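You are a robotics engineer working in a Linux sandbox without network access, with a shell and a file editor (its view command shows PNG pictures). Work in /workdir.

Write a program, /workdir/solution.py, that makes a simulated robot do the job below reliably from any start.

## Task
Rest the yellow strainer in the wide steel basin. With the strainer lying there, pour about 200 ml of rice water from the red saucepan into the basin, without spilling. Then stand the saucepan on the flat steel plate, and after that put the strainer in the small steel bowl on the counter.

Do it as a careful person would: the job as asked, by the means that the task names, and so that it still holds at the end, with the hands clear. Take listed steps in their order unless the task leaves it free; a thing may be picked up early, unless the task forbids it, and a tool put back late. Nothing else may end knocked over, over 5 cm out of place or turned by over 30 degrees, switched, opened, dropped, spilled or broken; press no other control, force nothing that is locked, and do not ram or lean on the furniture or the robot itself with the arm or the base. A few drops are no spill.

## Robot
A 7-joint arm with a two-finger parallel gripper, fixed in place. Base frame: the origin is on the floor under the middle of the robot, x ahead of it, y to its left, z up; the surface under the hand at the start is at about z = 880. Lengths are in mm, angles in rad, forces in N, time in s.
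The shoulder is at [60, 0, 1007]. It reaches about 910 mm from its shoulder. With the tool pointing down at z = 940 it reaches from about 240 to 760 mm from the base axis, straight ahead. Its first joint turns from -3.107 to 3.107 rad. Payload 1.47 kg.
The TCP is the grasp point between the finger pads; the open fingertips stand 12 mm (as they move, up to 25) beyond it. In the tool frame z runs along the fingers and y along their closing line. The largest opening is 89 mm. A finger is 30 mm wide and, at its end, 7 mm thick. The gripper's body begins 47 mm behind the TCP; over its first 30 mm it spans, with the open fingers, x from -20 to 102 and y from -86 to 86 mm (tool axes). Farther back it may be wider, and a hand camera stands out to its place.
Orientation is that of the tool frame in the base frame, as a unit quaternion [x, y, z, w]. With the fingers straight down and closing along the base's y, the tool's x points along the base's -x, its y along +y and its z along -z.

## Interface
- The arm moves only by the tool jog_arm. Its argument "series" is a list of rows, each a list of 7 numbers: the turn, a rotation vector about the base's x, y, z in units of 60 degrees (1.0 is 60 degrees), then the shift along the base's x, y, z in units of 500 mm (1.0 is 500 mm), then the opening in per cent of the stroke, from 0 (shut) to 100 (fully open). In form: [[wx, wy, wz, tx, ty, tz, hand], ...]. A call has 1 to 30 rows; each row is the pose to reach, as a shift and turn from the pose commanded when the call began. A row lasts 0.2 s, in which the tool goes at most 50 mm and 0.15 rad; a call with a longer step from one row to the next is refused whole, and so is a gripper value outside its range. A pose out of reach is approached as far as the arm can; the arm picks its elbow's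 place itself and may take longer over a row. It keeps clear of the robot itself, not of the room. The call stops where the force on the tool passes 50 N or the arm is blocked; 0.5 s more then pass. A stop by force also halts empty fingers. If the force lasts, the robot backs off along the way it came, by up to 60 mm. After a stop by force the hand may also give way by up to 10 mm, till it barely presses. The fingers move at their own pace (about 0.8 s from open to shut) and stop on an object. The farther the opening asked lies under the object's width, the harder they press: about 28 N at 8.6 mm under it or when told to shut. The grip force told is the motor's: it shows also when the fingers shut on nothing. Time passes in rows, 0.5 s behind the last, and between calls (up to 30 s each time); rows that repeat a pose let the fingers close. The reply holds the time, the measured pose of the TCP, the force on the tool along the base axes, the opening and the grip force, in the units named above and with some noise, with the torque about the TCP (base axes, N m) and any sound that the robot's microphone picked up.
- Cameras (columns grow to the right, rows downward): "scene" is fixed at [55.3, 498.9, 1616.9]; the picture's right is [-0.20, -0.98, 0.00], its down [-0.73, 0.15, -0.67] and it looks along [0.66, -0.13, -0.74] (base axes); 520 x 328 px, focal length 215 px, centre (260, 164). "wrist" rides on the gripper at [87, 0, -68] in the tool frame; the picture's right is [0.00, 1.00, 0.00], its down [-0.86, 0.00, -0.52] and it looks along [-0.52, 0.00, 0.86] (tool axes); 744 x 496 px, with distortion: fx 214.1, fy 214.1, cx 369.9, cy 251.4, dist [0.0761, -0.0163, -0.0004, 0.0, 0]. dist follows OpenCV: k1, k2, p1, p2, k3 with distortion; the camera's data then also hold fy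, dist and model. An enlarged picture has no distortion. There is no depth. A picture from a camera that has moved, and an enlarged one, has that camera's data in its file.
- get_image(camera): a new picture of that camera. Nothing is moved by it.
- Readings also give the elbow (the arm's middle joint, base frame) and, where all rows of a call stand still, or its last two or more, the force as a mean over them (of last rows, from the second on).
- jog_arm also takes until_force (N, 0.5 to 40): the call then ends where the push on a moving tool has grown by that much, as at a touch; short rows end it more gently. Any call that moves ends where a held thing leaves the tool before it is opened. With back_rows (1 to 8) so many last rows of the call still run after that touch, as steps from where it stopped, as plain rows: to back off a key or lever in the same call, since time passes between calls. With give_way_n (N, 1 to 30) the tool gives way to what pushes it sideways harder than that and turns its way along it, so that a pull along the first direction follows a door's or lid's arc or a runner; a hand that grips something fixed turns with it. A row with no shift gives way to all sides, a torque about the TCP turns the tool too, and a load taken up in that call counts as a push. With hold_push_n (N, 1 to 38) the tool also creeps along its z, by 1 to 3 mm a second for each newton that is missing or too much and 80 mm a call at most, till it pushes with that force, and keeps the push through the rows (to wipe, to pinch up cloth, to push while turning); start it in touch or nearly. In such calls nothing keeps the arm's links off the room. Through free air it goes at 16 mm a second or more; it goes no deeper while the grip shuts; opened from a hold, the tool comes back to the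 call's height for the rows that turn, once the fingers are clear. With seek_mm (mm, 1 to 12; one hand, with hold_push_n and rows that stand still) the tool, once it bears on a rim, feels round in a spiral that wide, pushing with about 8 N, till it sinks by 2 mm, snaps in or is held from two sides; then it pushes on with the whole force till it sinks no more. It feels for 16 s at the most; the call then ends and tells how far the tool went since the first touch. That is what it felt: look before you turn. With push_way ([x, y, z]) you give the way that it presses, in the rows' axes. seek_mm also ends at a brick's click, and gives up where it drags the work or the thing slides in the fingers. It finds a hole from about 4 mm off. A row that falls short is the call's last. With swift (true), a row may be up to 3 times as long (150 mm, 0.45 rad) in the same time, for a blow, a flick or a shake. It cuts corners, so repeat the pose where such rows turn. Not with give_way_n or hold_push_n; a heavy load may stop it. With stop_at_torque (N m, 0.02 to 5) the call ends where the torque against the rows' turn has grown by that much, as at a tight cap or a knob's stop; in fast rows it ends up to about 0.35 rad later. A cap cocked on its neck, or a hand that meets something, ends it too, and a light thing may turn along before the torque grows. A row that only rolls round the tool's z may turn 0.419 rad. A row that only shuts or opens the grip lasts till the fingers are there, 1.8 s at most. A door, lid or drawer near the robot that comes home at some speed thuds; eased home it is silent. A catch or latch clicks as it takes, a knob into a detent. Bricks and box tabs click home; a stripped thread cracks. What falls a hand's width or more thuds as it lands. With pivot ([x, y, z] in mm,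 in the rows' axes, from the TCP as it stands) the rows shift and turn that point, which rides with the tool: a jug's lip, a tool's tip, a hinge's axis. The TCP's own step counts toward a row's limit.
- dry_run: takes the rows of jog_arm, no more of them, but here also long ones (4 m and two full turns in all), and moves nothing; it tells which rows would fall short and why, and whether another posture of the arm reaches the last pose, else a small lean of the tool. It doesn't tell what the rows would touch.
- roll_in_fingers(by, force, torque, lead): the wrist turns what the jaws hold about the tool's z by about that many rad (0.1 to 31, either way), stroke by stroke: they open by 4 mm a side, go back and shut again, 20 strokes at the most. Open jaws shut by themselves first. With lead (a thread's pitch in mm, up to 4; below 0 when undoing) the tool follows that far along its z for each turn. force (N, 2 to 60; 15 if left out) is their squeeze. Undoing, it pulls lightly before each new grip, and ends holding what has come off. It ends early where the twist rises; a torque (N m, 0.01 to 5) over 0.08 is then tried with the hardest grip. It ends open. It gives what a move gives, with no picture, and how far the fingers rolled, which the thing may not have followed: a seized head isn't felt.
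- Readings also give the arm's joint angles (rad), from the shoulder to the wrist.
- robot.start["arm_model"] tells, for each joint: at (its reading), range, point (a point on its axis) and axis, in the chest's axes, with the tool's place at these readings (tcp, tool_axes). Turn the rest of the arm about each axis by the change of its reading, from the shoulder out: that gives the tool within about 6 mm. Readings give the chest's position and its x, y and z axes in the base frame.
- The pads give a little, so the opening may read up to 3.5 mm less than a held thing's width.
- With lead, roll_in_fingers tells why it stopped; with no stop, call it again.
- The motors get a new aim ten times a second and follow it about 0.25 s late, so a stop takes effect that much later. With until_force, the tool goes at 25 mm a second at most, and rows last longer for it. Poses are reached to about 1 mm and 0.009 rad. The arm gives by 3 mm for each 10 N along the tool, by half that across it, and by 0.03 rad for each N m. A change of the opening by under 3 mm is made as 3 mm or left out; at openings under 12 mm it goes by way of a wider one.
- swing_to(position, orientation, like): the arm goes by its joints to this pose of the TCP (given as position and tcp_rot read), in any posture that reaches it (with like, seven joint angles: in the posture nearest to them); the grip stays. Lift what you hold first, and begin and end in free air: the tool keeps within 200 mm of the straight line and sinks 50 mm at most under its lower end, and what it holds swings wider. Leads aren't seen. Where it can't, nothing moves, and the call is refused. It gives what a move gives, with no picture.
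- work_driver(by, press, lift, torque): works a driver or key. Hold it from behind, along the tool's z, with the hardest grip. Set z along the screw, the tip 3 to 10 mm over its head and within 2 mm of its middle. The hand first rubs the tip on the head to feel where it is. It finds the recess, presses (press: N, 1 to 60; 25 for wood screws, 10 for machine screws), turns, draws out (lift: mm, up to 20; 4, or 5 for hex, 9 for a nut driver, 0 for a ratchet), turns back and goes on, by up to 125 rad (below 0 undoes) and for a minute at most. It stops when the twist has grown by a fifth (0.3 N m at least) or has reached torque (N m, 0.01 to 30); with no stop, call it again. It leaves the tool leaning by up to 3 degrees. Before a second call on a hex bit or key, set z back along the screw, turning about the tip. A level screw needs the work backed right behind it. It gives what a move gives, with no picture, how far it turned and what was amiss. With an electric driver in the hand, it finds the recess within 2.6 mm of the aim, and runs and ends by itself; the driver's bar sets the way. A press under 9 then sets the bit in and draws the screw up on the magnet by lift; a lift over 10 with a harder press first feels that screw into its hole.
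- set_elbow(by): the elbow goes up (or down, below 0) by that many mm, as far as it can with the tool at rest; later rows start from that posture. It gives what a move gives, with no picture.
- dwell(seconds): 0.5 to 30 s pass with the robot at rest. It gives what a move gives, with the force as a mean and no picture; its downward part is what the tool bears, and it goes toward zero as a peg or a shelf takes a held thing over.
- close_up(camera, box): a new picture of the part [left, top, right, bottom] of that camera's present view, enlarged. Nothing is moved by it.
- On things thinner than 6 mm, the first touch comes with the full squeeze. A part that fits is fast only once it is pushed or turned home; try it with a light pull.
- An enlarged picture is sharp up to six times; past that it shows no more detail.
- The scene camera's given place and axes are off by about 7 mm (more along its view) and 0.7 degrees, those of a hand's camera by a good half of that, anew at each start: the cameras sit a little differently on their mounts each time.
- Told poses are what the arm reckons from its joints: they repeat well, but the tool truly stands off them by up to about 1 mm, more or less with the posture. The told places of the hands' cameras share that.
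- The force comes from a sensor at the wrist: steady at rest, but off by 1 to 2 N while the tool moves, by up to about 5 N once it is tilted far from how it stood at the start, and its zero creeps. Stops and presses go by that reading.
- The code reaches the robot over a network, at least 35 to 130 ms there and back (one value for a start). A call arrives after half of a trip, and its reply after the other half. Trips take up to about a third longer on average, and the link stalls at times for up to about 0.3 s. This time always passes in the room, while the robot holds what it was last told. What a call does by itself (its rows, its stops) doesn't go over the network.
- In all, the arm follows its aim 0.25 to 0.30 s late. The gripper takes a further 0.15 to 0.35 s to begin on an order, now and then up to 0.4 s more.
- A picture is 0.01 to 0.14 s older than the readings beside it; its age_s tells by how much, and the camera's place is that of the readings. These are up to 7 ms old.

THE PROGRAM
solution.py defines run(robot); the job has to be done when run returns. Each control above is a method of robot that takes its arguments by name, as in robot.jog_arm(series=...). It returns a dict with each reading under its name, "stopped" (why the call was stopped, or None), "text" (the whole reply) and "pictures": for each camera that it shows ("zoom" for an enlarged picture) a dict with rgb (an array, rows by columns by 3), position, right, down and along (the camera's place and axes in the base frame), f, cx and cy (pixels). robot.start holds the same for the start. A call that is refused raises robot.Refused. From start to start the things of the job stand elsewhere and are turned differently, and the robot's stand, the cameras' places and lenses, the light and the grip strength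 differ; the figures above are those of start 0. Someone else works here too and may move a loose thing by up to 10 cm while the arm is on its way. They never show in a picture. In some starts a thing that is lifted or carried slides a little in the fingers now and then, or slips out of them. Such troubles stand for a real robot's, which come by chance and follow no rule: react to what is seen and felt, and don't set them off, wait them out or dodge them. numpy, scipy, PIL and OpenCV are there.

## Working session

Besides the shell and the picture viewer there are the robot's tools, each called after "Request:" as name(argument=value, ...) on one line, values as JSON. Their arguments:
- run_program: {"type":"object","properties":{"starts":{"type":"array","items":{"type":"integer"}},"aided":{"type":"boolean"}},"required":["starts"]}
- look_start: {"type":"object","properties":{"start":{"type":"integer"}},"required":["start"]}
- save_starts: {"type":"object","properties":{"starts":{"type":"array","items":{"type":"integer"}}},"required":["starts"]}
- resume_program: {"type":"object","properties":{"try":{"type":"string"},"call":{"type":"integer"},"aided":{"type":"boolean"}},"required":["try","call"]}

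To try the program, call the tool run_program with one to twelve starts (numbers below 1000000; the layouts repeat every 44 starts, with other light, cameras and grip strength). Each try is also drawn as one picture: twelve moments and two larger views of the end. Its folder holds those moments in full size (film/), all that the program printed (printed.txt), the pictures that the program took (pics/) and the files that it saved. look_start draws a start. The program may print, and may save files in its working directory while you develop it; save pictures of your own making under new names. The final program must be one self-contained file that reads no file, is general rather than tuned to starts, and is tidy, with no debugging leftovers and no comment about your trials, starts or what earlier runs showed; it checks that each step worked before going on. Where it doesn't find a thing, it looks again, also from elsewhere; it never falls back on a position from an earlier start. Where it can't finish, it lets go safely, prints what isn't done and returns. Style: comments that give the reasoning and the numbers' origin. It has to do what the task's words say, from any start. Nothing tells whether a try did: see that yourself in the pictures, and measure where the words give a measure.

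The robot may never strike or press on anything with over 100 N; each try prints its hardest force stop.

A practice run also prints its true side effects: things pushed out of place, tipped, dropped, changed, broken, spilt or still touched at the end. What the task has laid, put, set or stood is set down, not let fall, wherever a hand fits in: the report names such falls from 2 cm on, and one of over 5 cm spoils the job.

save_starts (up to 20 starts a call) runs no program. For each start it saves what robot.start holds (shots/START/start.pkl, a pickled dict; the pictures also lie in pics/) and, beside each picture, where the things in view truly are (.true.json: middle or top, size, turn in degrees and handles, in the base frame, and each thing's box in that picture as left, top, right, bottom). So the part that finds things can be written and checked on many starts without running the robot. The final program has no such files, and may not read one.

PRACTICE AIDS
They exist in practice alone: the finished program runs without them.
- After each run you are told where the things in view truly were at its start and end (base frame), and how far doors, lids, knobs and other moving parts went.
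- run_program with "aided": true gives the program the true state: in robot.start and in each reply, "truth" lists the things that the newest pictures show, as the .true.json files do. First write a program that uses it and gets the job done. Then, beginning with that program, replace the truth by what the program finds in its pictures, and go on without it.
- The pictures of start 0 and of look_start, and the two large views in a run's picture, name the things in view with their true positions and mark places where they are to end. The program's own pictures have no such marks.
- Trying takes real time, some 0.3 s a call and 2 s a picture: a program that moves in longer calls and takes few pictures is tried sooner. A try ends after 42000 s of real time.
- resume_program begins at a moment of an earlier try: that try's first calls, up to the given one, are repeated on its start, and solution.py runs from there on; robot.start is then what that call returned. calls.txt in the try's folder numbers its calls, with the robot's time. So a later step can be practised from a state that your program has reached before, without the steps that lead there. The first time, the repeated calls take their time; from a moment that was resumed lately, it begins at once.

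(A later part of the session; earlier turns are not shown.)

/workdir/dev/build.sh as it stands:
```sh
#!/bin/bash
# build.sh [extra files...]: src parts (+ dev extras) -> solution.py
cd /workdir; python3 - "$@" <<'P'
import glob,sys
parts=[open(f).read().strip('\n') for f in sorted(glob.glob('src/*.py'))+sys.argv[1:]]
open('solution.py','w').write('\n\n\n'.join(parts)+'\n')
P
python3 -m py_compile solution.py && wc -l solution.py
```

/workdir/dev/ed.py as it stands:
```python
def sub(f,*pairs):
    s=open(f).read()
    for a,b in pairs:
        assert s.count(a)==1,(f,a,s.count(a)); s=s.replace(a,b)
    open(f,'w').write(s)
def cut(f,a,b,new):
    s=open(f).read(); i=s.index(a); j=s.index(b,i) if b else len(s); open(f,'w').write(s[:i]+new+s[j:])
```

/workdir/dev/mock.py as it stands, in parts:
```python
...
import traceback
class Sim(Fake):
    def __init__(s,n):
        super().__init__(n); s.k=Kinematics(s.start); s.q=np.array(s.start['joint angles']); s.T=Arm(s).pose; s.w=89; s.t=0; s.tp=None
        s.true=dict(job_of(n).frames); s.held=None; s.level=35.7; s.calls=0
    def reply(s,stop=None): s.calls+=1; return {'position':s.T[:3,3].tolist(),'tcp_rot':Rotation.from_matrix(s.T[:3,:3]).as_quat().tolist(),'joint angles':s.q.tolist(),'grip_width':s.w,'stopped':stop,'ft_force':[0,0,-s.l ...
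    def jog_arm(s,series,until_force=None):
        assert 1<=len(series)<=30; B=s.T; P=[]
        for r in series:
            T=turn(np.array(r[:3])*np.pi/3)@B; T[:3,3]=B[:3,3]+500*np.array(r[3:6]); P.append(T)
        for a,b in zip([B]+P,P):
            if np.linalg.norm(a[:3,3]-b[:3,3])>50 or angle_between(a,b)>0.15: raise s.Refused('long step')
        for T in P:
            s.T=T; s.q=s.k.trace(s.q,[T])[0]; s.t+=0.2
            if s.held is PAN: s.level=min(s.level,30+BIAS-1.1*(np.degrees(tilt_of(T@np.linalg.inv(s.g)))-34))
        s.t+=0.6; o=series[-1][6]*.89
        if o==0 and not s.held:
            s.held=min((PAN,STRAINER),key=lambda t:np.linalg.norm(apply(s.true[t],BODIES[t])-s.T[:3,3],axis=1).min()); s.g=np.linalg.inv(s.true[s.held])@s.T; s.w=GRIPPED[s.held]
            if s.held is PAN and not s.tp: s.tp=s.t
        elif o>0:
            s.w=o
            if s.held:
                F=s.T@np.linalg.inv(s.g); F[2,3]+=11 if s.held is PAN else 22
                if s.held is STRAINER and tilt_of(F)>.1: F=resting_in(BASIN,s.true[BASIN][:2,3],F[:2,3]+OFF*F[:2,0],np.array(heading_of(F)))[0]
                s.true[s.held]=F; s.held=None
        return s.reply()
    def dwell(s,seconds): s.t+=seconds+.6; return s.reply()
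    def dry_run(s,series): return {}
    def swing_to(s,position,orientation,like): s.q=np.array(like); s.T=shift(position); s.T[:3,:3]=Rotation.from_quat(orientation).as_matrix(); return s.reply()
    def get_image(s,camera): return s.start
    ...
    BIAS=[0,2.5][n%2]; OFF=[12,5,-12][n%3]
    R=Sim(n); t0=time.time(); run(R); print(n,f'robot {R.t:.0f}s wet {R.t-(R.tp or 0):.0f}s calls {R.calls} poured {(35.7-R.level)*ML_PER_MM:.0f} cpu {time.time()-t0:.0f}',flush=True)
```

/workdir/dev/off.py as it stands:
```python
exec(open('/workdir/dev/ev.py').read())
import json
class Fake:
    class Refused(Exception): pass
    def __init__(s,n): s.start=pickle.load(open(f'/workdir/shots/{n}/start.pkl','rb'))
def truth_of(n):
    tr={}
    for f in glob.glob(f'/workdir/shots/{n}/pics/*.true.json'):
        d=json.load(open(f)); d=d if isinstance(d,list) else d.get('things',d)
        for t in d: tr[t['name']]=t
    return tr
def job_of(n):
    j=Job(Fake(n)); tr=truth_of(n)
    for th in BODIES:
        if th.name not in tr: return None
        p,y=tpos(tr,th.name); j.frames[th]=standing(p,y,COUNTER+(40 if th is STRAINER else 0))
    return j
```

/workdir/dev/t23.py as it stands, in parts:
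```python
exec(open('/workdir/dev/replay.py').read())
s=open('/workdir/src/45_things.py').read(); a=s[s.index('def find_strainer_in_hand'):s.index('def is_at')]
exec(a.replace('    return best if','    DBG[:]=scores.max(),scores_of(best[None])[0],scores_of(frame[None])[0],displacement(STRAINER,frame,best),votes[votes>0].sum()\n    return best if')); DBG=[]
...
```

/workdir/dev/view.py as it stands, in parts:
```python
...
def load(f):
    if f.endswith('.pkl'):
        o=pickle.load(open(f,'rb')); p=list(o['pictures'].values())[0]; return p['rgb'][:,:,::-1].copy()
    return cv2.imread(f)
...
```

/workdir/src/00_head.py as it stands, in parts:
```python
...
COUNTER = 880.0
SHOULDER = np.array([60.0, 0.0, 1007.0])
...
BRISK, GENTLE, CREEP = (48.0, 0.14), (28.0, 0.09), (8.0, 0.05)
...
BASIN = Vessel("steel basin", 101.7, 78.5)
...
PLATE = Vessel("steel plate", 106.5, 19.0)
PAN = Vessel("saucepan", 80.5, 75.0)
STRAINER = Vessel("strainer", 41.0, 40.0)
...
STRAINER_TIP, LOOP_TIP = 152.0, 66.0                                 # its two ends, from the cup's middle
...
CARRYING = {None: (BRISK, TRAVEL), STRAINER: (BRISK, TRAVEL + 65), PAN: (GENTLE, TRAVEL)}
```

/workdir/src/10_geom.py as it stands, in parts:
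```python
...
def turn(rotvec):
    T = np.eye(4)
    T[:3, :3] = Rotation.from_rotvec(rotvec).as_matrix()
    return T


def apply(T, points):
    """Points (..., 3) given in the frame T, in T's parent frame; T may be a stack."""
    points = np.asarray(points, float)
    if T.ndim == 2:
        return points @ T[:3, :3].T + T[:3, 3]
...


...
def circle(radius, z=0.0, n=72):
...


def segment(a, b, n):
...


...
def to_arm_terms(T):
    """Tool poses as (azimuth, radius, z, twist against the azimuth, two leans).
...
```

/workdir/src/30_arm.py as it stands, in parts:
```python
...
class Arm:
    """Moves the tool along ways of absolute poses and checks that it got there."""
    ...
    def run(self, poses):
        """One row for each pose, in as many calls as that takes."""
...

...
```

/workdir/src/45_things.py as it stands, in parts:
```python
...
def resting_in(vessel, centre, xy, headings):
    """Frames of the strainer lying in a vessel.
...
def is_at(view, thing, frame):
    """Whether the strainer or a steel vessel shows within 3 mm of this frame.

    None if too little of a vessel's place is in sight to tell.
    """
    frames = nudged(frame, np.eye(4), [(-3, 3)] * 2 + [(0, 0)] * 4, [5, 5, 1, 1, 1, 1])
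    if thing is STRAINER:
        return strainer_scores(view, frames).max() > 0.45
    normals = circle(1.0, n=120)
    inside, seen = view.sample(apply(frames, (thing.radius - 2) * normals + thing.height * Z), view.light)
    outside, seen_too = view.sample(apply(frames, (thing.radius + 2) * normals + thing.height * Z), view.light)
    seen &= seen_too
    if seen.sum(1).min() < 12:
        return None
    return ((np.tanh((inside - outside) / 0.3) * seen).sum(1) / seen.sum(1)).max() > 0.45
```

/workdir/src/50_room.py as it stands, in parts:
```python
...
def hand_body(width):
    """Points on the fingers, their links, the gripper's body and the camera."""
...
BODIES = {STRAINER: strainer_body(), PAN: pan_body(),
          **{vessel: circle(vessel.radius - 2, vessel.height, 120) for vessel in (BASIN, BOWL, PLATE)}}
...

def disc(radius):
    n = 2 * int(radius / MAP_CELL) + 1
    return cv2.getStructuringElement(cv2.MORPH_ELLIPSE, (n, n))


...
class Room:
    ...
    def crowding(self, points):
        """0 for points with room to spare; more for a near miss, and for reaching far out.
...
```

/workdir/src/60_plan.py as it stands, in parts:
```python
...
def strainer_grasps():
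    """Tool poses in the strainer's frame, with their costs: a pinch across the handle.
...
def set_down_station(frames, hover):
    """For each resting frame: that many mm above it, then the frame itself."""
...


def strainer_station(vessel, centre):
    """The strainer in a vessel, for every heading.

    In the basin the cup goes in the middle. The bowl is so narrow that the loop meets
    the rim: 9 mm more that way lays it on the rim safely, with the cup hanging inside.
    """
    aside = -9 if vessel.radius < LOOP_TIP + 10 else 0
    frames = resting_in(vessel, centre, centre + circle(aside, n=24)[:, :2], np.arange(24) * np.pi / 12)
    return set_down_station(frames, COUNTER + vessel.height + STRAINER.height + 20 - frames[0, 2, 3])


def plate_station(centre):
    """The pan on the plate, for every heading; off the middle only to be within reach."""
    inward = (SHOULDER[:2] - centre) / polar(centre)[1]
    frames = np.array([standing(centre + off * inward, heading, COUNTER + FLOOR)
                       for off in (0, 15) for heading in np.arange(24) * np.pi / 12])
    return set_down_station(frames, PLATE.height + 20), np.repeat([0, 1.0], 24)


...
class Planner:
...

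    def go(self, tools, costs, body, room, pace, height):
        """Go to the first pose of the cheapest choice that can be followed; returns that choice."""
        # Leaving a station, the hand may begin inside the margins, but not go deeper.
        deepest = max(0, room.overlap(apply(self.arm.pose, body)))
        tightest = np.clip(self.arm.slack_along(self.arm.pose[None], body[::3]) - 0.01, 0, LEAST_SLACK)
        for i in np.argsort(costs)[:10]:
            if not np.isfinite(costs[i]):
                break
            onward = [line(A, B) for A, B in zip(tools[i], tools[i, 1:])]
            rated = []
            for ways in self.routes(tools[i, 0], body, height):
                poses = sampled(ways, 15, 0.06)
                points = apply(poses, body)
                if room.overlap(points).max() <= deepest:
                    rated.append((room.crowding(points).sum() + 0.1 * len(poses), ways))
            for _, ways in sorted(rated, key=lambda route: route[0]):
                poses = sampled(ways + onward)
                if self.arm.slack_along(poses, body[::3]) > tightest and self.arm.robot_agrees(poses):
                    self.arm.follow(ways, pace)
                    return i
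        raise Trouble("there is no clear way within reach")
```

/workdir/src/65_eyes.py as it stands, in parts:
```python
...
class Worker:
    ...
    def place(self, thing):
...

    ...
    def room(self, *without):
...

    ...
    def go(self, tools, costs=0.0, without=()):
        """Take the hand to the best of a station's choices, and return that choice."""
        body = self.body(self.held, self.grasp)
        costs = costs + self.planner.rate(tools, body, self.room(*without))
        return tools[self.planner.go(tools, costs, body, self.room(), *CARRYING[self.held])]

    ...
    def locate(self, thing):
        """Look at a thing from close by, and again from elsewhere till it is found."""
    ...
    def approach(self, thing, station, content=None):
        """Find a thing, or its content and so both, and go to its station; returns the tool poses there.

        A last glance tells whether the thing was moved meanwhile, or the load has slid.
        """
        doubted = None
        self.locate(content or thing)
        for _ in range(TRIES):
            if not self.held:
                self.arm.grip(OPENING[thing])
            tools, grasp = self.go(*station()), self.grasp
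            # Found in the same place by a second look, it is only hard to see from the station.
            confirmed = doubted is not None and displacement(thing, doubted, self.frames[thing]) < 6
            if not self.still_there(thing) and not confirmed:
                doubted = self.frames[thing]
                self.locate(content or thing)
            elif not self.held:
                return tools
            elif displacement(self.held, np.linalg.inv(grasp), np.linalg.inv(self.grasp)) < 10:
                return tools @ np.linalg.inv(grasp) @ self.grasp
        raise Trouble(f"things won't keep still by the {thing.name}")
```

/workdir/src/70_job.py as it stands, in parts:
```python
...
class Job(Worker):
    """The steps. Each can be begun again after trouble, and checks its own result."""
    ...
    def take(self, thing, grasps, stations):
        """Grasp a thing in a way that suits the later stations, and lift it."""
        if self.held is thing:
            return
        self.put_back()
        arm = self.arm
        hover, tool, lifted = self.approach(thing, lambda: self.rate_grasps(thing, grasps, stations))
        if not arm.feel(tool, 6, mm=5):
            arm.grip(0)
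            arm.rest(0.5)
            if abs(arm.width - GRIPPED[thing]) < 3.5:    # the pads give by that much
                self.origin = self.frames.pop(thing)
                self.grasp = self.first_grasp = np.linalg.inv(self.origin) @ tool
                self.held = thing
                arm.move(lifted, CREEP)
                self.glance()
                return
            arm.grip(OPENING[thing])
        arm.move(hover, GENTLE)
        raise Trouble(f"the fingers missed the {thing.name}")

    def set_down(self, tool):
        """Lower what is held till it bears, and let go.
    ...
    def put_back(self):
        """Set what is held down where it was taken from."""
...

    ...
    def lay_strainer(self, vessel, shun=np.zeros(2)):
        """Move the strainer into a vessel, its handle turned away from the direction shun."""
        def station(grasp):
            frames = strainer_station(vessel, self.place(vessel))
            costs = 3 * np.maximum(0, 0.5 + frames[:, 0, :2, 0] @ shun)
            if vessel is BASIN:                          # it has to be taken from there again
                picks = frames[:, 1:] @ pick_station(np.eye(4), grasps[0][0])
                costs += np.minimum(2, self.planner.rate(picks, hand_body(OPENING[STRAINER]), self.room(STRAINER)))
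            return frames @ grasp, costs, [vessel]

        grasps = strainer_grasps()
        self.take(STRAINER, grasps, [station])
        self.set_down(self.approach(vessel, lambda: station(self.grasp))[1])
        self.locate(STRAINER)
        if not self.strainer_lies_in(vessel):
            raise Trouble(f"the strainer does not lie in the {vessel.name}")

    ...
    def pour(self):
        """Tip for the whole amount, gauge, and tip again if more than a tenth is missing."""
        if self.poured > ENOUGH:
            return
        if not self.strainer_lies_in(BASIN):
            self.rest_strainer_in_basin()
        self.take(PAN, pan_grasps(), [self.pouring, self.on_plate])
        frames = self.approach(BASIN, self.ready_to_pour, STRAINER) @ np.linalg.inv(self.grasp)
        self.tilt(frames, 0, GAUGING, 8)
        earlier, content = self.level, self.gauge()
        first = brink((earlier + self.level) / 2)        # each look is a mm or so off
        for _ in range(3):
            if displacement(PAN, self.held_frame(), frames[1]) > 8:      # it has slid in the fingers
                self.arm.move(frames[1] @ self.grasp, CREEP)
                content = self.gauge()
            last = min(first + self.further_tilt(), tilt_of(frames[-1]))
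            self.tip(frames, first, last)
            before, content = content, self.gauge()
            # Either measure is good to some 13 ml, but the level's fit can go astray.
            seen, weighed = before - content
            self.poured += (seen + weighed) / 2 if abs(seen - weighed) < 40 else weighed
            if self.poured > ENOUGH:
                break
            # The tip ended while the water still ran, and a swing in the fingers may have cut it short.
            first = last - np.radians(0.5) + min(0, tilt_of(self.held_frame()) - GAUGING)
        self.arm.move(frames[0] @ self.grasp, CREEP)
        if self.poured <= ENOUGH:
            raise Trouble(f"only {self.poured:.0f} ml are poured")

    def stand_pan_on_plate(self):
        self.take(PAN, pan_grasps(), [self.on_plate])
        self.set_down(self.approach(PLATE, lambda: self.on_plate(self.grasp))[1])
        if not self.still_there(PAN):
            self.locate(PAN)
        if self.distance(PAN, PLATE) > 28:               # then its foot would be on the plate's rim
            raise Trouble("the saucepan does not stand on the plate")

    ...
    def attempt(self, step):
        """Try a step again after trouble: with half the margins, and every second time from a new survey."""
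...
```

```bash
cd /workdir; python3 - <<'P'
s=open('dev/mock.py').read()
s=s.replace("            if s.held is PAN: s.level=","            if s.held: s.edge[s.held]=min(s.edge.get(s.held,999),apply(T@np.linalg.inv(s.g),[30*(s.held is STRAINER),0,0])[:2]@s.normal-s.front); s.carry[s.held]=s.carry.get(s.held,0)+.2\n            if s.held is PAN: s.level=")
s=s.replace("s.level=35.7; s.calls=0","s.level=35.7; s.calls=0; s.edge={}; s.carry={}\n        diag=s.true[PLATE][1,3]>s.true[PLATE][0,3]+200; s.normal=np.array([.707,.707] if diag else [1,0]); s.front=(235 if diag else 185)+{3:50,11:50,26:100,28:50,25:50,27:50}.get(n,0)")
s=s.replace("cpu {time.time()-t0:.0f}'","cpu {time.time()-t0:.0f} edge {[round(v) for v in R.edge.values()]} carry {[round(v) for v in R.carry.values()]}'")
open('dev/mock.py','w').write(s)
P
cat > dev/mockall.sh <<'E'
cd /workdir; python3 dev/mock.py $(seq -s, 0 15) > /tmp/m1.txt 2>&1 & python3 dev/mock.py $(seq -s, 16 31) > /tmp/m2.txt 2>&1; wait; cat /tmp/m1.txt /tmp/m2.txt
E
bash dev/mockall.sh | sed 's/wet.*edge/edge/' > /tmp/before.txt
python3 - <<'P'
exec(open('dev/ed.py').read())
cut('src/60_plan.py','def strainer_station','def plate_station','''def strainer_station(vessel, centre):
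    """The strainer in a vessel, for every heading; let down from carrying height if that is within reach.

    In the basin the cup goes in the middle. The bowl is so narrow that the loop meets
    the rim: 9 mm more that way lays it on the rim safely, with the cup hanging inside.
    """
    aside = -9 if vessel.radius < LOOP_TIP + 10 else 0
    frames = resting_in(vessel, centre, centre + circle(aside, n=24)[:, :2], np.arange(24) * np.pi / 12)
    foot = frames[0, 2, 3] - STRAINER.height
    return (np.concatenate([set_down_station(frames, height - foot)
                            for height in (CARRYING[STRAINER][1], COUNTER + vessel.height + 20)]),
            np.repeat([0, 3.0], 24))


''')
sub('src/70_job.py',("""            frames = strainer_station(vessel, self.place(vessel))
            costs = 3 * np""","""            frames, costs = strainer_station(vessel, self.place(vessel))
            costs += 3 * np"""),
("""        grasps = strainer_grasps()
        self.take(""","""        grasps = strainer_grasps()
        self.locate(vessel)                              # first, so that the strainer is carried straight there
        self.take("""),
("""        self.put_back()
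        arm = self.arm
        hover,""","""        self.put_back()
        self.locate(thing)
        arm = self.arm
        hover,"""),
("""        frames = self.approach(BASIN, self.ready""","""        self.locate(STRAINER)
        frames = self.approach(BASIN, self.ready"""),
("""        self.set_down(self.approach(PLATE""","""        self.locate(PLATE)
        self.set_down(self.approach(PLATE"""))
sub('src/65_eyes.py',('''"""Find a thing, or its content and so both, and go to its station; returns the tool poses there.

        A last glance tells whether the thing was moved meanwhile, or the load has slid.
        """
        doubted = None
        self.locate(content or thing)
''','''"""Go to the station of a thing that was looked at; returns the tool poses there.

        A last glance tells whether the load has slid, or the thing was moved meanwhile.
        Then it is found anew, or its content and so both.
        """
        doubted = None
'''))
sub('src/45_things.py',("within 3 mm of","within 4.5 mm of"),("[(-3, 3)] * 2 + [(0, 0)] * 4, [5, 5,","[(-4.5, 4.5)] * 2 + [(0, 0)] * 4, [7, 7,"))
P
dev/build.sh; bash dev/mockall.sh | sed 's/wet.*edge/edge/' > /tmp/after.txt; paste /tmp/before.txt /tmp/after.txt
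```

```text
1685 solution.py
0 robot 212s edge [201, 236] carry [39, 60]	0 robot 214s edge [201, 236] carry [38, 60]
1 robot 222s edge [83, 114] carry [40, 64]	1 robot 241s edge [83, 57] carry [40, 81]
2 robot 218s edge [130, 52] carry [40, 68]	2 robot 228s edge [171, 52] carry [43, 67]
3 robot 230s edge [82, 140] carry [44, 67]	3 robot 224s edge [82, 140] carry [39, 67]
4 robot 221s edge [116, 6] carry [40, 62]	4 robot 220s edge [116, 6] carry [40, 62]
5 robot 229s edge [128, 179] carry [38, 76]	5 robot 234s edge [128, 179] carry [37, 76]
6 robot 213s edge [35, 23] carry [48, 53]	6 robot 212s edge [35, 23] carry [46, 55]
7 robot 242s edge [58, 61] carry [45, 70]	7 robot 240s edge [-17, 61] carry [41, 71]
8 robot 231s edge [64, 92] carry [48, 67]	8 robot 233s edge [9, 92] carry [48, 67]
9 robot 230s edge [179, 4] carry [47, 66]	9 robot 219s edge [179, 4] carry [39, 67]
10 robot 217s edge [113, 74] carry [39, 67]	10 robot 223s edge [113, 74] carry [44, 67]
11 robot 229s edge [123, 6] carry [38, 72]	11 robot 236s edge [123, 6] carry [43, 71]
12 robot 229s edge [147, 112] carry [45, 66]	12 robot 226s edge [90, 112] carry [43, 66]
13 robot 241s edge [163, -22] carry [43, 77]	13 robot 242s edge [163, -22] carry [39, 78]
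14 robot 213s edge [119, 179] carry [44, 59]	14 robot 206s edge [119, 179] carry [38, 59]
15 robot 240s edge [176, 111] carry [42, 79]	15 robot 245s edge [179, 111] carry [40, 79]
16 robot 206s edge [185, 132] carry [38, 56]	16 robot 207s edge [196, 132] carry [39, 56]
17 robot 235s edge [-15, 69] carry [45, 72]	17 robot 229s edge [101, 69] carry [40, 72]
18 robot 210s edge [125, 89] carry [41, 53]	18 robot 204s edge [125, 89] carry [37, 53]
19 robot 235s edge [147, 36] carry [39, 80]	19 robot 235s edge [147, 36] carry [36, 80]
20 robot 222s edge [105, 18] carry [43, 68]	20 robot 217s edge [105, 18] carry [37, 68]
21 robot 231s edge [167, 184] carry [42, 74]	21 robot 226s edge [167, 184] carry [37, 74]
22 robot 226s edge [130, 36] carry [45, 61]	22 robot 214s edge [228, 36] carry [40, 61]
23 robot 242s edge [-17, 170] carry [46, 71]	23 robot 237s edge [-17, 170] carry [39, 71]
24 robot 228s edge [50, 182] carry [42, 67]	24 robot 227s edge [121, 182] carry [42, 64]
25 robot 228s edge [146, 44] carry [34, 75]	25 robot 232s edge [146, 44] carry [38, 76]
26 robot 209s edge [88, -58] carry [41, 55]	26 robot 207s edge [88, -58] carry [40, 55]
27 robot 233s edge [115, 90] carry [42, 70]	27 robot 233s edge [190, 90] carry [40, 69]
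28 robot 197s edge [216, -61] carry [40, 53]	28 robot 201s edge [216, -61] carry [40, 53]
29 robot 247s edge [110, 48] carry [44, 72]	29 robot 270s edge [108, 48] carry [47, 86]
30 robot 208s edge [123, 103] carry [42, 58]	30 robot 210s edge [123, 103] carry [42, 58]
31 robot 257s edge [53, 132] carry [49, 81]	31 robot 242s edge [163, -8] carry [43, 79]
```

```bash
cd /workdir; cat > dev/t29.py <<'P'
src=open('/workdir/dev/mock.py').read().split("for n in (range")[0]; exec(src)
_f=Arm.follow
def f(s,ways,pace=BRISK):
    if R.held is STRAINER:
        for w in ways:
            T=w(np.linspace(0,1,5)); t=to_arm_terms(T[[0,-1]]); print('   ',t[:,:4].round(1).tolist(),apply(T@np.linalg.inv(R.g),[[30,0,0]])[:,0,:2].round().astype(int).tolist())
        print()
    _f(s,ways,pace)
Arm.follow=f
for n in map(int,sys.argv[1].split(',')):
    BIAS=0; OFF=[12,5,-12][n%3]; R=Sim(n); print(n,{t.name[-6:]:F[:2,3].round().tolist() for t,F in R.true.items()}); run(R)
P
python3 dev/t29.py 7,8,23 | grep -v '^$'
```

```text
7 {'rainer': [269.0, -471.0], 'ucepan': [731.0, 211.0], ' basin': [341.0, -154.0], 'l bowl': [749.0, 4.0], ' plate': [399.0, 298.0]}
    [[-1.1, 632.0, 927.0, 0.4], [-1.1, 632.0, 952.0, 0.4]] [[293, -489], [293, -489], [293, -489], [293, -489], [293, -489]]
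    [[-1.1, 632.0, 952.0, 0.4], [-1.1, 632.0, 1065.3, 0.4]] [[293, -489], [293, -489], [293, -489], [293, -489], [293, -489]]
    [[-1.1, 632.0, 1065.3, 0.4], [-1.1, 607.0, 1122.0, 0.4]] [[293, -489], [290, -484], [286, -478], [283, -473], [280, -467]]
    [[-1.1, 607.0, 1122.0, 0.4], [-1.1, 380.0, 1122.0, 0.4]] [[280, -467], [252, -418], [224, -369], [196, -319], [168, -270]]
    [[-1.1, 380.0, 1122.0, 0.4], [-0.2, 380.0, 1169.3, 1.0]] [[168, -270], [220, -254], [272, -227], [323, -188], [368, -135]]
    [[-0.2, 380.0, 1169.3, 1.0], [-0.2, 373.0, 1169.3, 1.0]] [[368, -135], [366, -135], [365, -135], [363, -134], [361, -134]]
    [[-0.2, 373.0, 1169.3, 1.0], [-0.2, 373.0, 1162.6, 1.0]] [[361, -134], [361, -134], [361, -134], [361, -134], [361, -134]]
    [[-0.2, 378.6, 980.3, -2.2], [-0.2, 378.6, 1005.3, -2.2]] [[364, -131], [364, -131], [364, -131], [364, -131], [364, -131]]
    [[-0.2, 378.6, 1005.3, -2.2], [-0.2, 378.6, 1171.3, -2.2]] [[364, -131], [364, -131], [364, -131], [364, -131], [364, -131]]
    [[-0.2, 378.6, 1171.3, -2.2], [0.2, 636.0, 1120.3, -1.2]] [[364, -131], [457, -125], [554, -98], [650, -49], [738, 22]]
8 {'rainer': [704.0, -136.0], 'ucepan': [353.0, 453.0], ' basin': [526.0, 26.0], 'l bowl': [538.0, 551.0], ' plate': [216.0, 733.0]}
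    [[-0.3, 749.2, 926.4, -0.7], [-0.3, 749.2, 951.4, -0.7]] [[720, -162], [720, -162], [720, -162], [720, -162], [720, -162]]
    [[-0.3, 749.2, 951.4, -0.7], [-0.3, 749.2, 979.8, -0.7]] [[720, -162], [720, -162], [720, -162], [720, -162], [720, -162]]
    [[-0.3, 749.2, 979.8, -0.7], [-0.3, 674.2, 1121.4, -0.7]] [[720, -162], [702, -156], [684, -149], [666, -143], [649, -137]]
    [[-0.3, 674.2, 1121.4, -0.7], [-0.3, 450.0, 1121.4, -0.7]] [[649, -137], [596, -119], [543, -100], [490, -82], [437, -64]]
    [[-0.3, 450.0, 1121.4, -0.7], [0.3, 450.0, 1167.8, 2.1]] [[437, -64], [409, -62], [435, -70], [500, -36], [556, 61]]
    [[0.3, 450.0, 1167.8, 2.1], [0.3, 397.8, 1167.8, 2.1]] [[556, 61], [544, 57], [531, 53], [518, 50], [506, 46]]
    [[0.3, 397.8, 1167.8, 2.1], [0.3, 397.8, 1161.0, 2.1]] [[506, 46], [506, 46], [506, 46], [506, 46], [506, 46]]
    [[0.3, 394.6, 978.1, -1.1], [0.3, 394.6, 1003.1, -1.1]] [[514, 38], [514, 38], [514, 38], [514, 38], [514, 38]]
    [[0.3, 394.6, 1003.1, -1.1], [0.3, 394.6, 1169.1, -1.1]] [[514, 38], [514, 38], [514, 38], [514, 38], [514, 38]]
    [[0.3, 394.6, 1169.1, -1.1], [0.7, 633.5, 1121.4, 0.9]] [[514, 38], [587, 155], [613, 292], [593, 423], [538, 530]]
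23 {'rainer': [651.0, -146.0], 'ucepan': [335.0, 659.0], ' basin': [350.0, 204.0], 'l bowl': [609.0, 372.0], ' plate': [6.0, 613.0]}
    [[-0.4, 706.2, 926.4, -0.6], [-0.4, 706.2, 951.4, -0.6]] [[667, -171], [667, -171], [667, -171], [667, -171], [667, -171]]
    [[-0.4, 706.2, 951.4, -0.6], [-0.4, 706.2, 1093.1, -0.6]] [[667, -171], [667, -171], [667, -171], [667, -171], [667, -171]]
    [[-0.4, 706.2, 1093.1, -0.6], [-0.4, 681.2, 1121.4, -0.6]] [[667, -171], [661, -169], [655, -167], [649, -164], [644, -162]]
    [[-0.4, 681.2, 1121.4, -0.6], [-0.4, 380.0, 1121.4, -0.6]] [[644, -162], [573, -135], [503, -108], [433, -81], [362, -55]]
    [[-0.4, 380.0, 1121.4, -0.6], [0.3, 380.0, 1167.8, -1.9]] [[362, -55], [392, 11], [413, 76], [424, 139], [424, 198]]
    [[0.3, 380.0, 1167.8, -1.9], [0.3, 302.4, 1167.8, -1.9]] [[424, 198], [406, 192], [387, 187], [369, 181], [350, 176]]
    [[0.3, 302.4, 1167.8, -1.9], [0.3, 302.4, 1161.0, -1.9]] [[350, 176], [350, 176], [350, 176], [350, 176], [350, 176]]
    [[0.3, 300.6, 978.1, 1.3], [0.3, 300.6, 1003.1, 1.3]] [[350, 187], [350, 187], [350, 187], [350, 187], [350, 187]]
    [[0.3, 300.6, 1003.1, 1.3], [0.3, 300.6, 1169.1, 1.3]] [[350, 187], [350, 187], [350, 187], [350, 187], [350, 187]]
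    [[0.3, 300.6, 1169.1, 1.3], [0.4, 597.9, 1121.4, 1.2]] [[350, 187], [418, 221], [484, 261], [548, 304], [609, 351]]
```

```bash
cd /workdir; python3 - <<'P'
exec(open('dev/ed.py').read())
sub('src/60_plan.py',
("def go(self, tools, costs, body, room, pace, height):","def go(self, tools, costs, body, room, held):"),
("        # Leaving a station, the hand","        pace, height = CARRYING[held]\n        # Leaving a station, the hand"),
("""                    rated.append((room.crowding(points).sum() + 0.1 * len(poses), ways))
""","""                    risks = room.crowding(points) + (overhang(points) / 40 if held else 0)
                    rated.append((risks.sum() + 0.1 * len(poses), ways))
"""))
sub('src/65_eyes.py',("self.room(), *CARRYING[self.held])]","self.room(), self.held)]"))
sub('src/50_room.py',("def disc(radius):",'''def overhang(points):
    """How far a body strays toward the robot at each step of its way; the counter may end there.

    The straight line between two places on the counter is sure to lie over it.
    """
    middles = points.mean(1)[:, :2] - SHOULDER[:2]
    straight = segment(middles[0], middles[-1], 50)
    nearest = straight[np.linalg.norm(middles[:, None] - straight, axis=2).argmin(1)]
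    return np.maximum(0, np.linalg.norm(nearest, axis=1) - np.linalg.norm(middles, axis=1) - 10)


def disc(radius):'''))
P
dev/build.sh; bash dev/mockall.sh | sed 's/wet.*edge/edge/' > /tmp/after2.txt; paste /tmp/after.txt /tmp/after2.txt
```

```text
1698 solution.py
0 robot 214s edge [201, 236] carry [38, 60]	0 robot 207s edge [201, 248] carry [38, 56]
1 robot 241s edge [83, 57] carry [40, 81]	1 robot 240s edge [83, 114] carry [41, 77]
2 robot 228s edge [171, 52] carry [43, 67]	2 robot 215s edge [231, 143] carry [42, 62]
3 robot 224s edge [82, 140] carry [39, 67]	3 robot 219s edge [147, 140] carry [37, 67]
4 robot 220s edge [116, 6] carry [40, 62]	4 robot 210s edge [196, 6] carry [38, 58]
5 robot 234s edge [128, 179] carry [37, 76]	5 robot 210s edge [128, 241] carry [35, 61]
6 robot 212s edge [35, 23] carry [46, 55]	6 robot 203s edge [126, 29] carry [43, 53]
7 robot 240s edge [-17, 61] carry [41, 71]	7 robot 233s edge [95, 61] carry [39, 69]
8 robot 233s edge [9, 92] carry [48, 67]	8 robot 227s edge [82, 92] carry [45, 65]
9 robot 219s edge [179, 4] carry [39, 67]	9 robot 200s edge [179, 4] carry [39, 52]
10 robot 223s edge [113, 74] carry [44, 67]	10 robot 217s edge [113, 74] carry [45, 62]
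11 robot 236s edge [123, 6] carry [43, 71]	11 robot 235s edge [123, 59] carry [43, 71]
12 robot 226s edge [90, 112] carry [43, 66]	12 robot 208s edge [154, 171] carry [39, 59]
13 robot 242s edge [163, -22] carry [39, 78]	13 robot 237s edge [163, 22] carry [37, 76]
14 robot 206s edge [119, 179] carry [38, 59]	14 robot 202s edge [119, 245] carry [37, 57]
15 robot 245s edge [179, 111] carry [40, 79]	15 robot 237s edge [179, 177] carry [38, 75]
16 robot 207s edge [196, 132] carry [39, 56]	16 robot 201s edge [196, 132] carry [39, 53]
17 robot 229s edge [101, 69] carry [40, 72]	17 robot 203s edge [101, 69] carry [39, 55]
18 robot 204s edge [125, 89] carry [37, 53]	18 robot 203s edge [125, 89] carry [37, 53]
19 robot 235s edge [147, 36] carry [36, 80]	19 robot 228s edge [147, 36] carry [36, 79]
20 robot 217s edge [105, 18] carry [37, 68]	20 robot 211s edge [105, 93] carry [37, 63]
21 robot 226s edge [167, 184] carry [37, 74]	21 robot 205s edge [167, 184] carry [37, 57]
22 robot 214s edge [228, 36] carry [40, 61]	22 robot 210s edge [228, 89] carry [40, 58]
23 robot 237s edge [-17, 170] carry [39, 71]	23 robot 229s edge [105, 195] carry [38, 67]
24 robot 227s edge [121, 182] carry [42, 64]	24 robot 225s edge [121, 182] carry [42, 62]
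25 robot 232s edge [146, 44] carry [38, 76]	25 robot 210s edge [146, 108] carry [37, 59]
26 robot 207s edge [88, -58] carry [40, 55]	26 robot 203s edge [88, -18] carry [39, 54]
27 robot 233s edge [190, 90] carry [40, 69]	27 robot 222s edge [190, 105] carry [37, 67]
28 robot 201s edge [216, -61] carry [40, 53]	28 robot 198s edge [267, -36] carry [39, 52]
29 robot 270s edge [108, 48] carry [47, 86]	29 robot 245s edge [108, 48] carry [47, 68]
30 robot 210s edge [123, 103] carry [42, 58]	30 robot 201s edge [123, 167] carry [40, 54]
31 robot 242s edge [163, -8] carry [43, 79]	31 robot 232s edge [163, 36] carry [41, 73]
```

```bash
cd /workdir; python3 - <<'P'
import pickle,glob,cv2,numpy as np
d={}
for r in ('029_start973','029_start484','027_start5'):
    L=pickle.load(open(f'/workdir/runs/{r}/log.pkl','rb'))
    for e in L:
        for t in e.get('truth') or []: d[t['name']]=t
for k,t in d.items(): print(k,t['centre'],t.get('size'),t.get('foot_top_z'))
L=pickle.load(open(f'/workdir/runs/029_start484/log.pkl','rb'))
P=[e for e in L if 'pic' in e][:2]
cv2.imwrite('/workdir/dev/v.png',np.hstack([(255*(cv2.imdecode(e['pic']['rgb'],1)[...,::-1]/255)**.7).astype(np.uint8) for e in P]))
for e in P: print(e['pic']['position'])
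P
```

```text
strainer [553.0, -38.0, 917.0] [218.0, 82.0, 40.0] [897.0, 937.0]
steel basin [744.0, -499.0, 921.0] [199.0, 199.0, 79.0] [879.0, 964.0]
saucepan [498.0, 302.0, 926.0] [313.0, 161.0, 84.0] [884.0, 968.0]
steel plate [443.0, 353.0, 890.0] [208.0, 208.0, 19.0] [880.0, 899.0]
steel bowl [577.0, -64.0, 906.0] [132.0, 132.0, 53.0] [880.0, 933.0]
top drawer unit drawer [452.0, -175.0, 755.0] None None
second drawer unit drawer [452.0, -175.0, 605.0] None None
steel tumbler [785.0, -285.0, 928.0] [69.0, 67.0, 95.0] [880.0, 975.0]
jar lid [980.0, -305.0, 982.0] [66.0, 66.0, 16.0] [974.0, 990.0]
funnel [915.0, -200.0, 921.0] [89.0, 76.0, 82.0] [880.0, 963.0]
rice jar [980.0, -305.0, 933.0] [68.0, 68.0, 107.0] [880.0, 987.0]
comb [600.0, -545.0, 882.0] [175.0, 40.0, 4.0] [880.0, 884.0]
spray bottle [984.0, -468.0, 905.0] [51.0, 51.0, 135.0] [879.0, 932.0]
fenugreek jar [985.0, -410.0, 916.0] [66.0, 66.0, 72.0] [880.0, 952.0]
coconut oil bottle [950.0, -525.0, 946.0] [46.0, 46.0, 133.0] [880.0, 1013.0]
teaspoon [580.0, -475.0, 887.0] [140.0, 29.0, 14.0] [880.0, 894.0]
bottle cap [950.0, -525.0, 1008.0] [28.0, 28.0, 16.0] [1000.0, 1016.0]
kitchen timer [872.0, -551.0, 911.0] [62.0, 62.0, 34.0] [869.0, 953.0]
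dial [902.0, -551.0, 911.0] None None
ceramic hot plate [690.0, -750.0, 912.0] [290.0, 340.0, 65.0] [880.0, 945.0]
spray head [810.0, -435.0, 957.0] [33.0, 33.0, 136.0] [889.0, 1025.0]
ceramic hot plate heat dial [513.0, -830.0, 917.0] None None
kitchen scale tare button [506.0, 607.0, 899.0] None None
kitchen scale [590.0, 665.0, 889.0] [170.0, 220.0, 18.0] [880.0, 898.0]
spray button [810.0, -435.0, 1039.0] None None
[ 244.2  411.3 1419.9]
[ 455.   216.  1420.2]
```

View /workdir/dev/v.png

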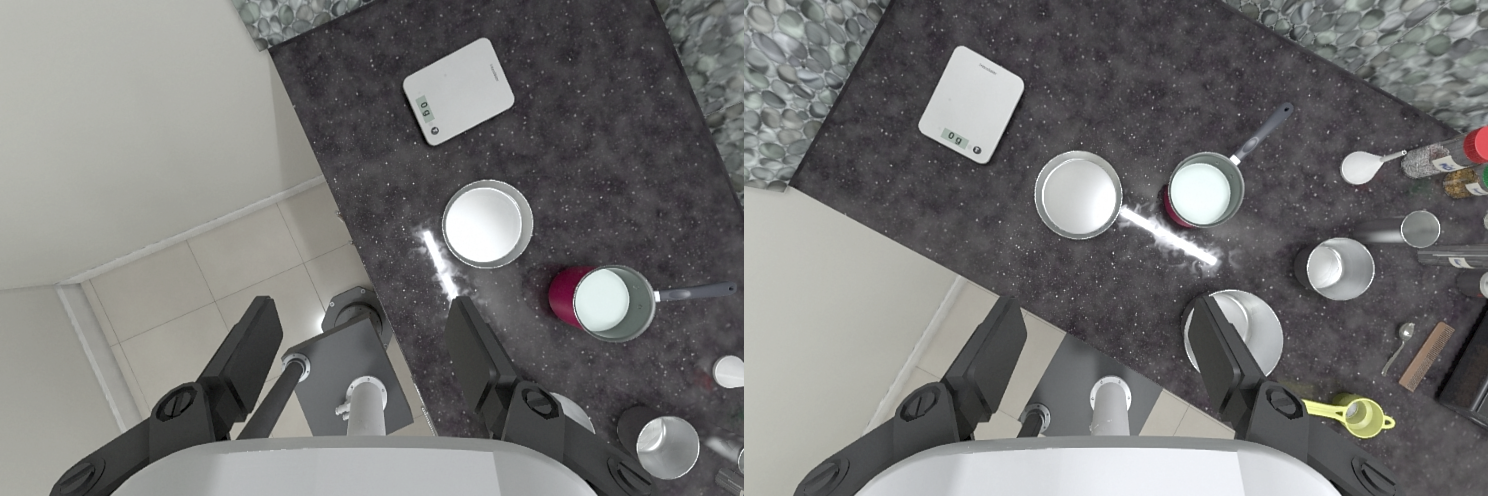

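```bash
cd /workdir; python3 - <<'P'
s=open('dev/mock.py').read()
s=s.replace("            if s.held is PAN: s.level=","""            pts=apply(T,hand_body(s.w))
            if s.held: pts=np.r_[pts,apply(T@np.linalg.inv(s.g),BODIES[s.held])]
            for nm,(c,r,top) in s.clutter.items():
                d=np.maximum(np.linalg.norm(pts[:,:2]-c,axis=1)-r,pts[:,2]-top).min()
                if d<s.near[0]: s.near=(round(d),nm,s.held and s.held.name,round(s.t))
            if s.held is PAN: s.level=""")
s=s.replace(".get(n,0)",""".get(n,0)
        tum=TUM.get(n,[792,389] if diag else [785,-285]); Rz=turn(Z*(np.pi/4 if diag else 0))[:2,:2]; s.near=(999,)
        s.clutter={k:(tum+Rz@(np.array(c)-[785,-285]),r,top) for k,(c,r,top) in dict(tumbler=([785,-285],35,975),spray=([810,-435],26,1045),funnel=([915,-200],45,963),jar=([980,-305],34,990),oil=([950,-525],23,1016)).items() if (n,k)!=(5,'spray')}""")
s=s.replace("class Sim(","TUM={3:[835,-285],11:[835,-285],17:[785,-335],19:[785,-235],21:[785,-235],26:[885,-335],28:[835,-285],16:[756,425],25:[792,460],27:[827,424],30:[863,319]}\nclass Sim(")
s=s.replace("R.carry.values()]}'","R.carry.values()]} {R.near}'")
open('dev/mock.py','w').write(s)
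P
bash dev/mockall.sh | sed 's/wet.*\]//' | paste - -
```

```text
0 robot 207s  (52, 'tumbler', 'strainer', 197)	1 robot 241s  (191, 'tumbler', 'strainer', 214)
2 robot 215s  (110, 'tumbler', None, 26)	3 robot 219s  (112, 'tumbler', None, 212)
4 robot 210s  (31, 'tumbler', 'strainer', 190)	5 robot 229s  (29, 'tumbler', 'saucepan', 95)
6 robot 203s  (110, 'tumbler', 'saucepan', 127)	7 robot 233s  (144, 'funnel', 'strainer', 208)
8 robot 227s  (101, 'tumbler', 'strainer', 200)	9 robot 200s  (130, 'funnel', 'strainer', 180)
10 robot 217s  (64, 'tumbler', 'strainer', 195)	11 robot 235s  (124, 'tumbler', None, 226)
12 robot 208s  (98, 'tumbler', 'saucepan', 110)	13 robot 237s  (66, 'tumbler', 'strainer', 227)
14 robot 202s  (154, 'tumbler', 'strainer', 175)	15 robot 236s  (62, 'tumbler', 'strainer', 214)
16 robot 201s  (130, 'tumbler', 'strainer', 31)	17 robot 223s  (116, 'funnel', 'strainer', 201)
18 robot 203s  (65, 'tumbler', None, 194)	19 robot 228s  (70, 'tumbler', 'strainer', 208)
20 robot 211s  (211, 'tumbler', 'strainer', 188)	21 robot 225s  (60, 'tumbler', 'strainer', 214)
22 robot 210s  (56, 'funnel', 'strainer', 194)	23 robot 229s  (107, 'tumbler', 'strainer', 206)
24 robot 225s  (122, 'tumbler', 'saucepan', 91)	25 robot 229s  (133, 'tumbler', 'strainer', 37)
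26 robot 203s  (124, 'tumbler', 'strainer', 193)	27 robot 221s  (80, 'tumbler', 'strainer', 199)
28 robot 198s  (109, 'tumbler', None, 190)	29 robot 245s  (66, 'tumbler', 'strainer', 235)
30 robot 201s  (156, 'tumbler', 'strainer', 179)	31 robot 233s  (53, 'funnel', 'strainer', 226)
```

```bash
cd /workdir
cat dev/exp_dry.py; cat > dev/exp_dry.py <<'P'
def _run(robot):
    job=Job(robot)
    for step in (job.survey,job.rest_strainer_in_basin,job.put_strainer_in_bowl): job.attempt(step)
_run2=run
def run(robot):
    _run2(robot); raise SystemExit('strainer steps only')
P
dev/build.sh dev/hook.py dev/exp_dry.py
```

```text
def _hover(self):
    self.approach(PAN, lambda: self.rate_grasps(PAN, pan_grasps(), [self.pouring, self.on_plate])); NOTE.append(f'hoverL {self.level:.1f}')
Job.pour=_hover; Job.stand_pan_on_plate=lambda s: None
1786 solution.py
```

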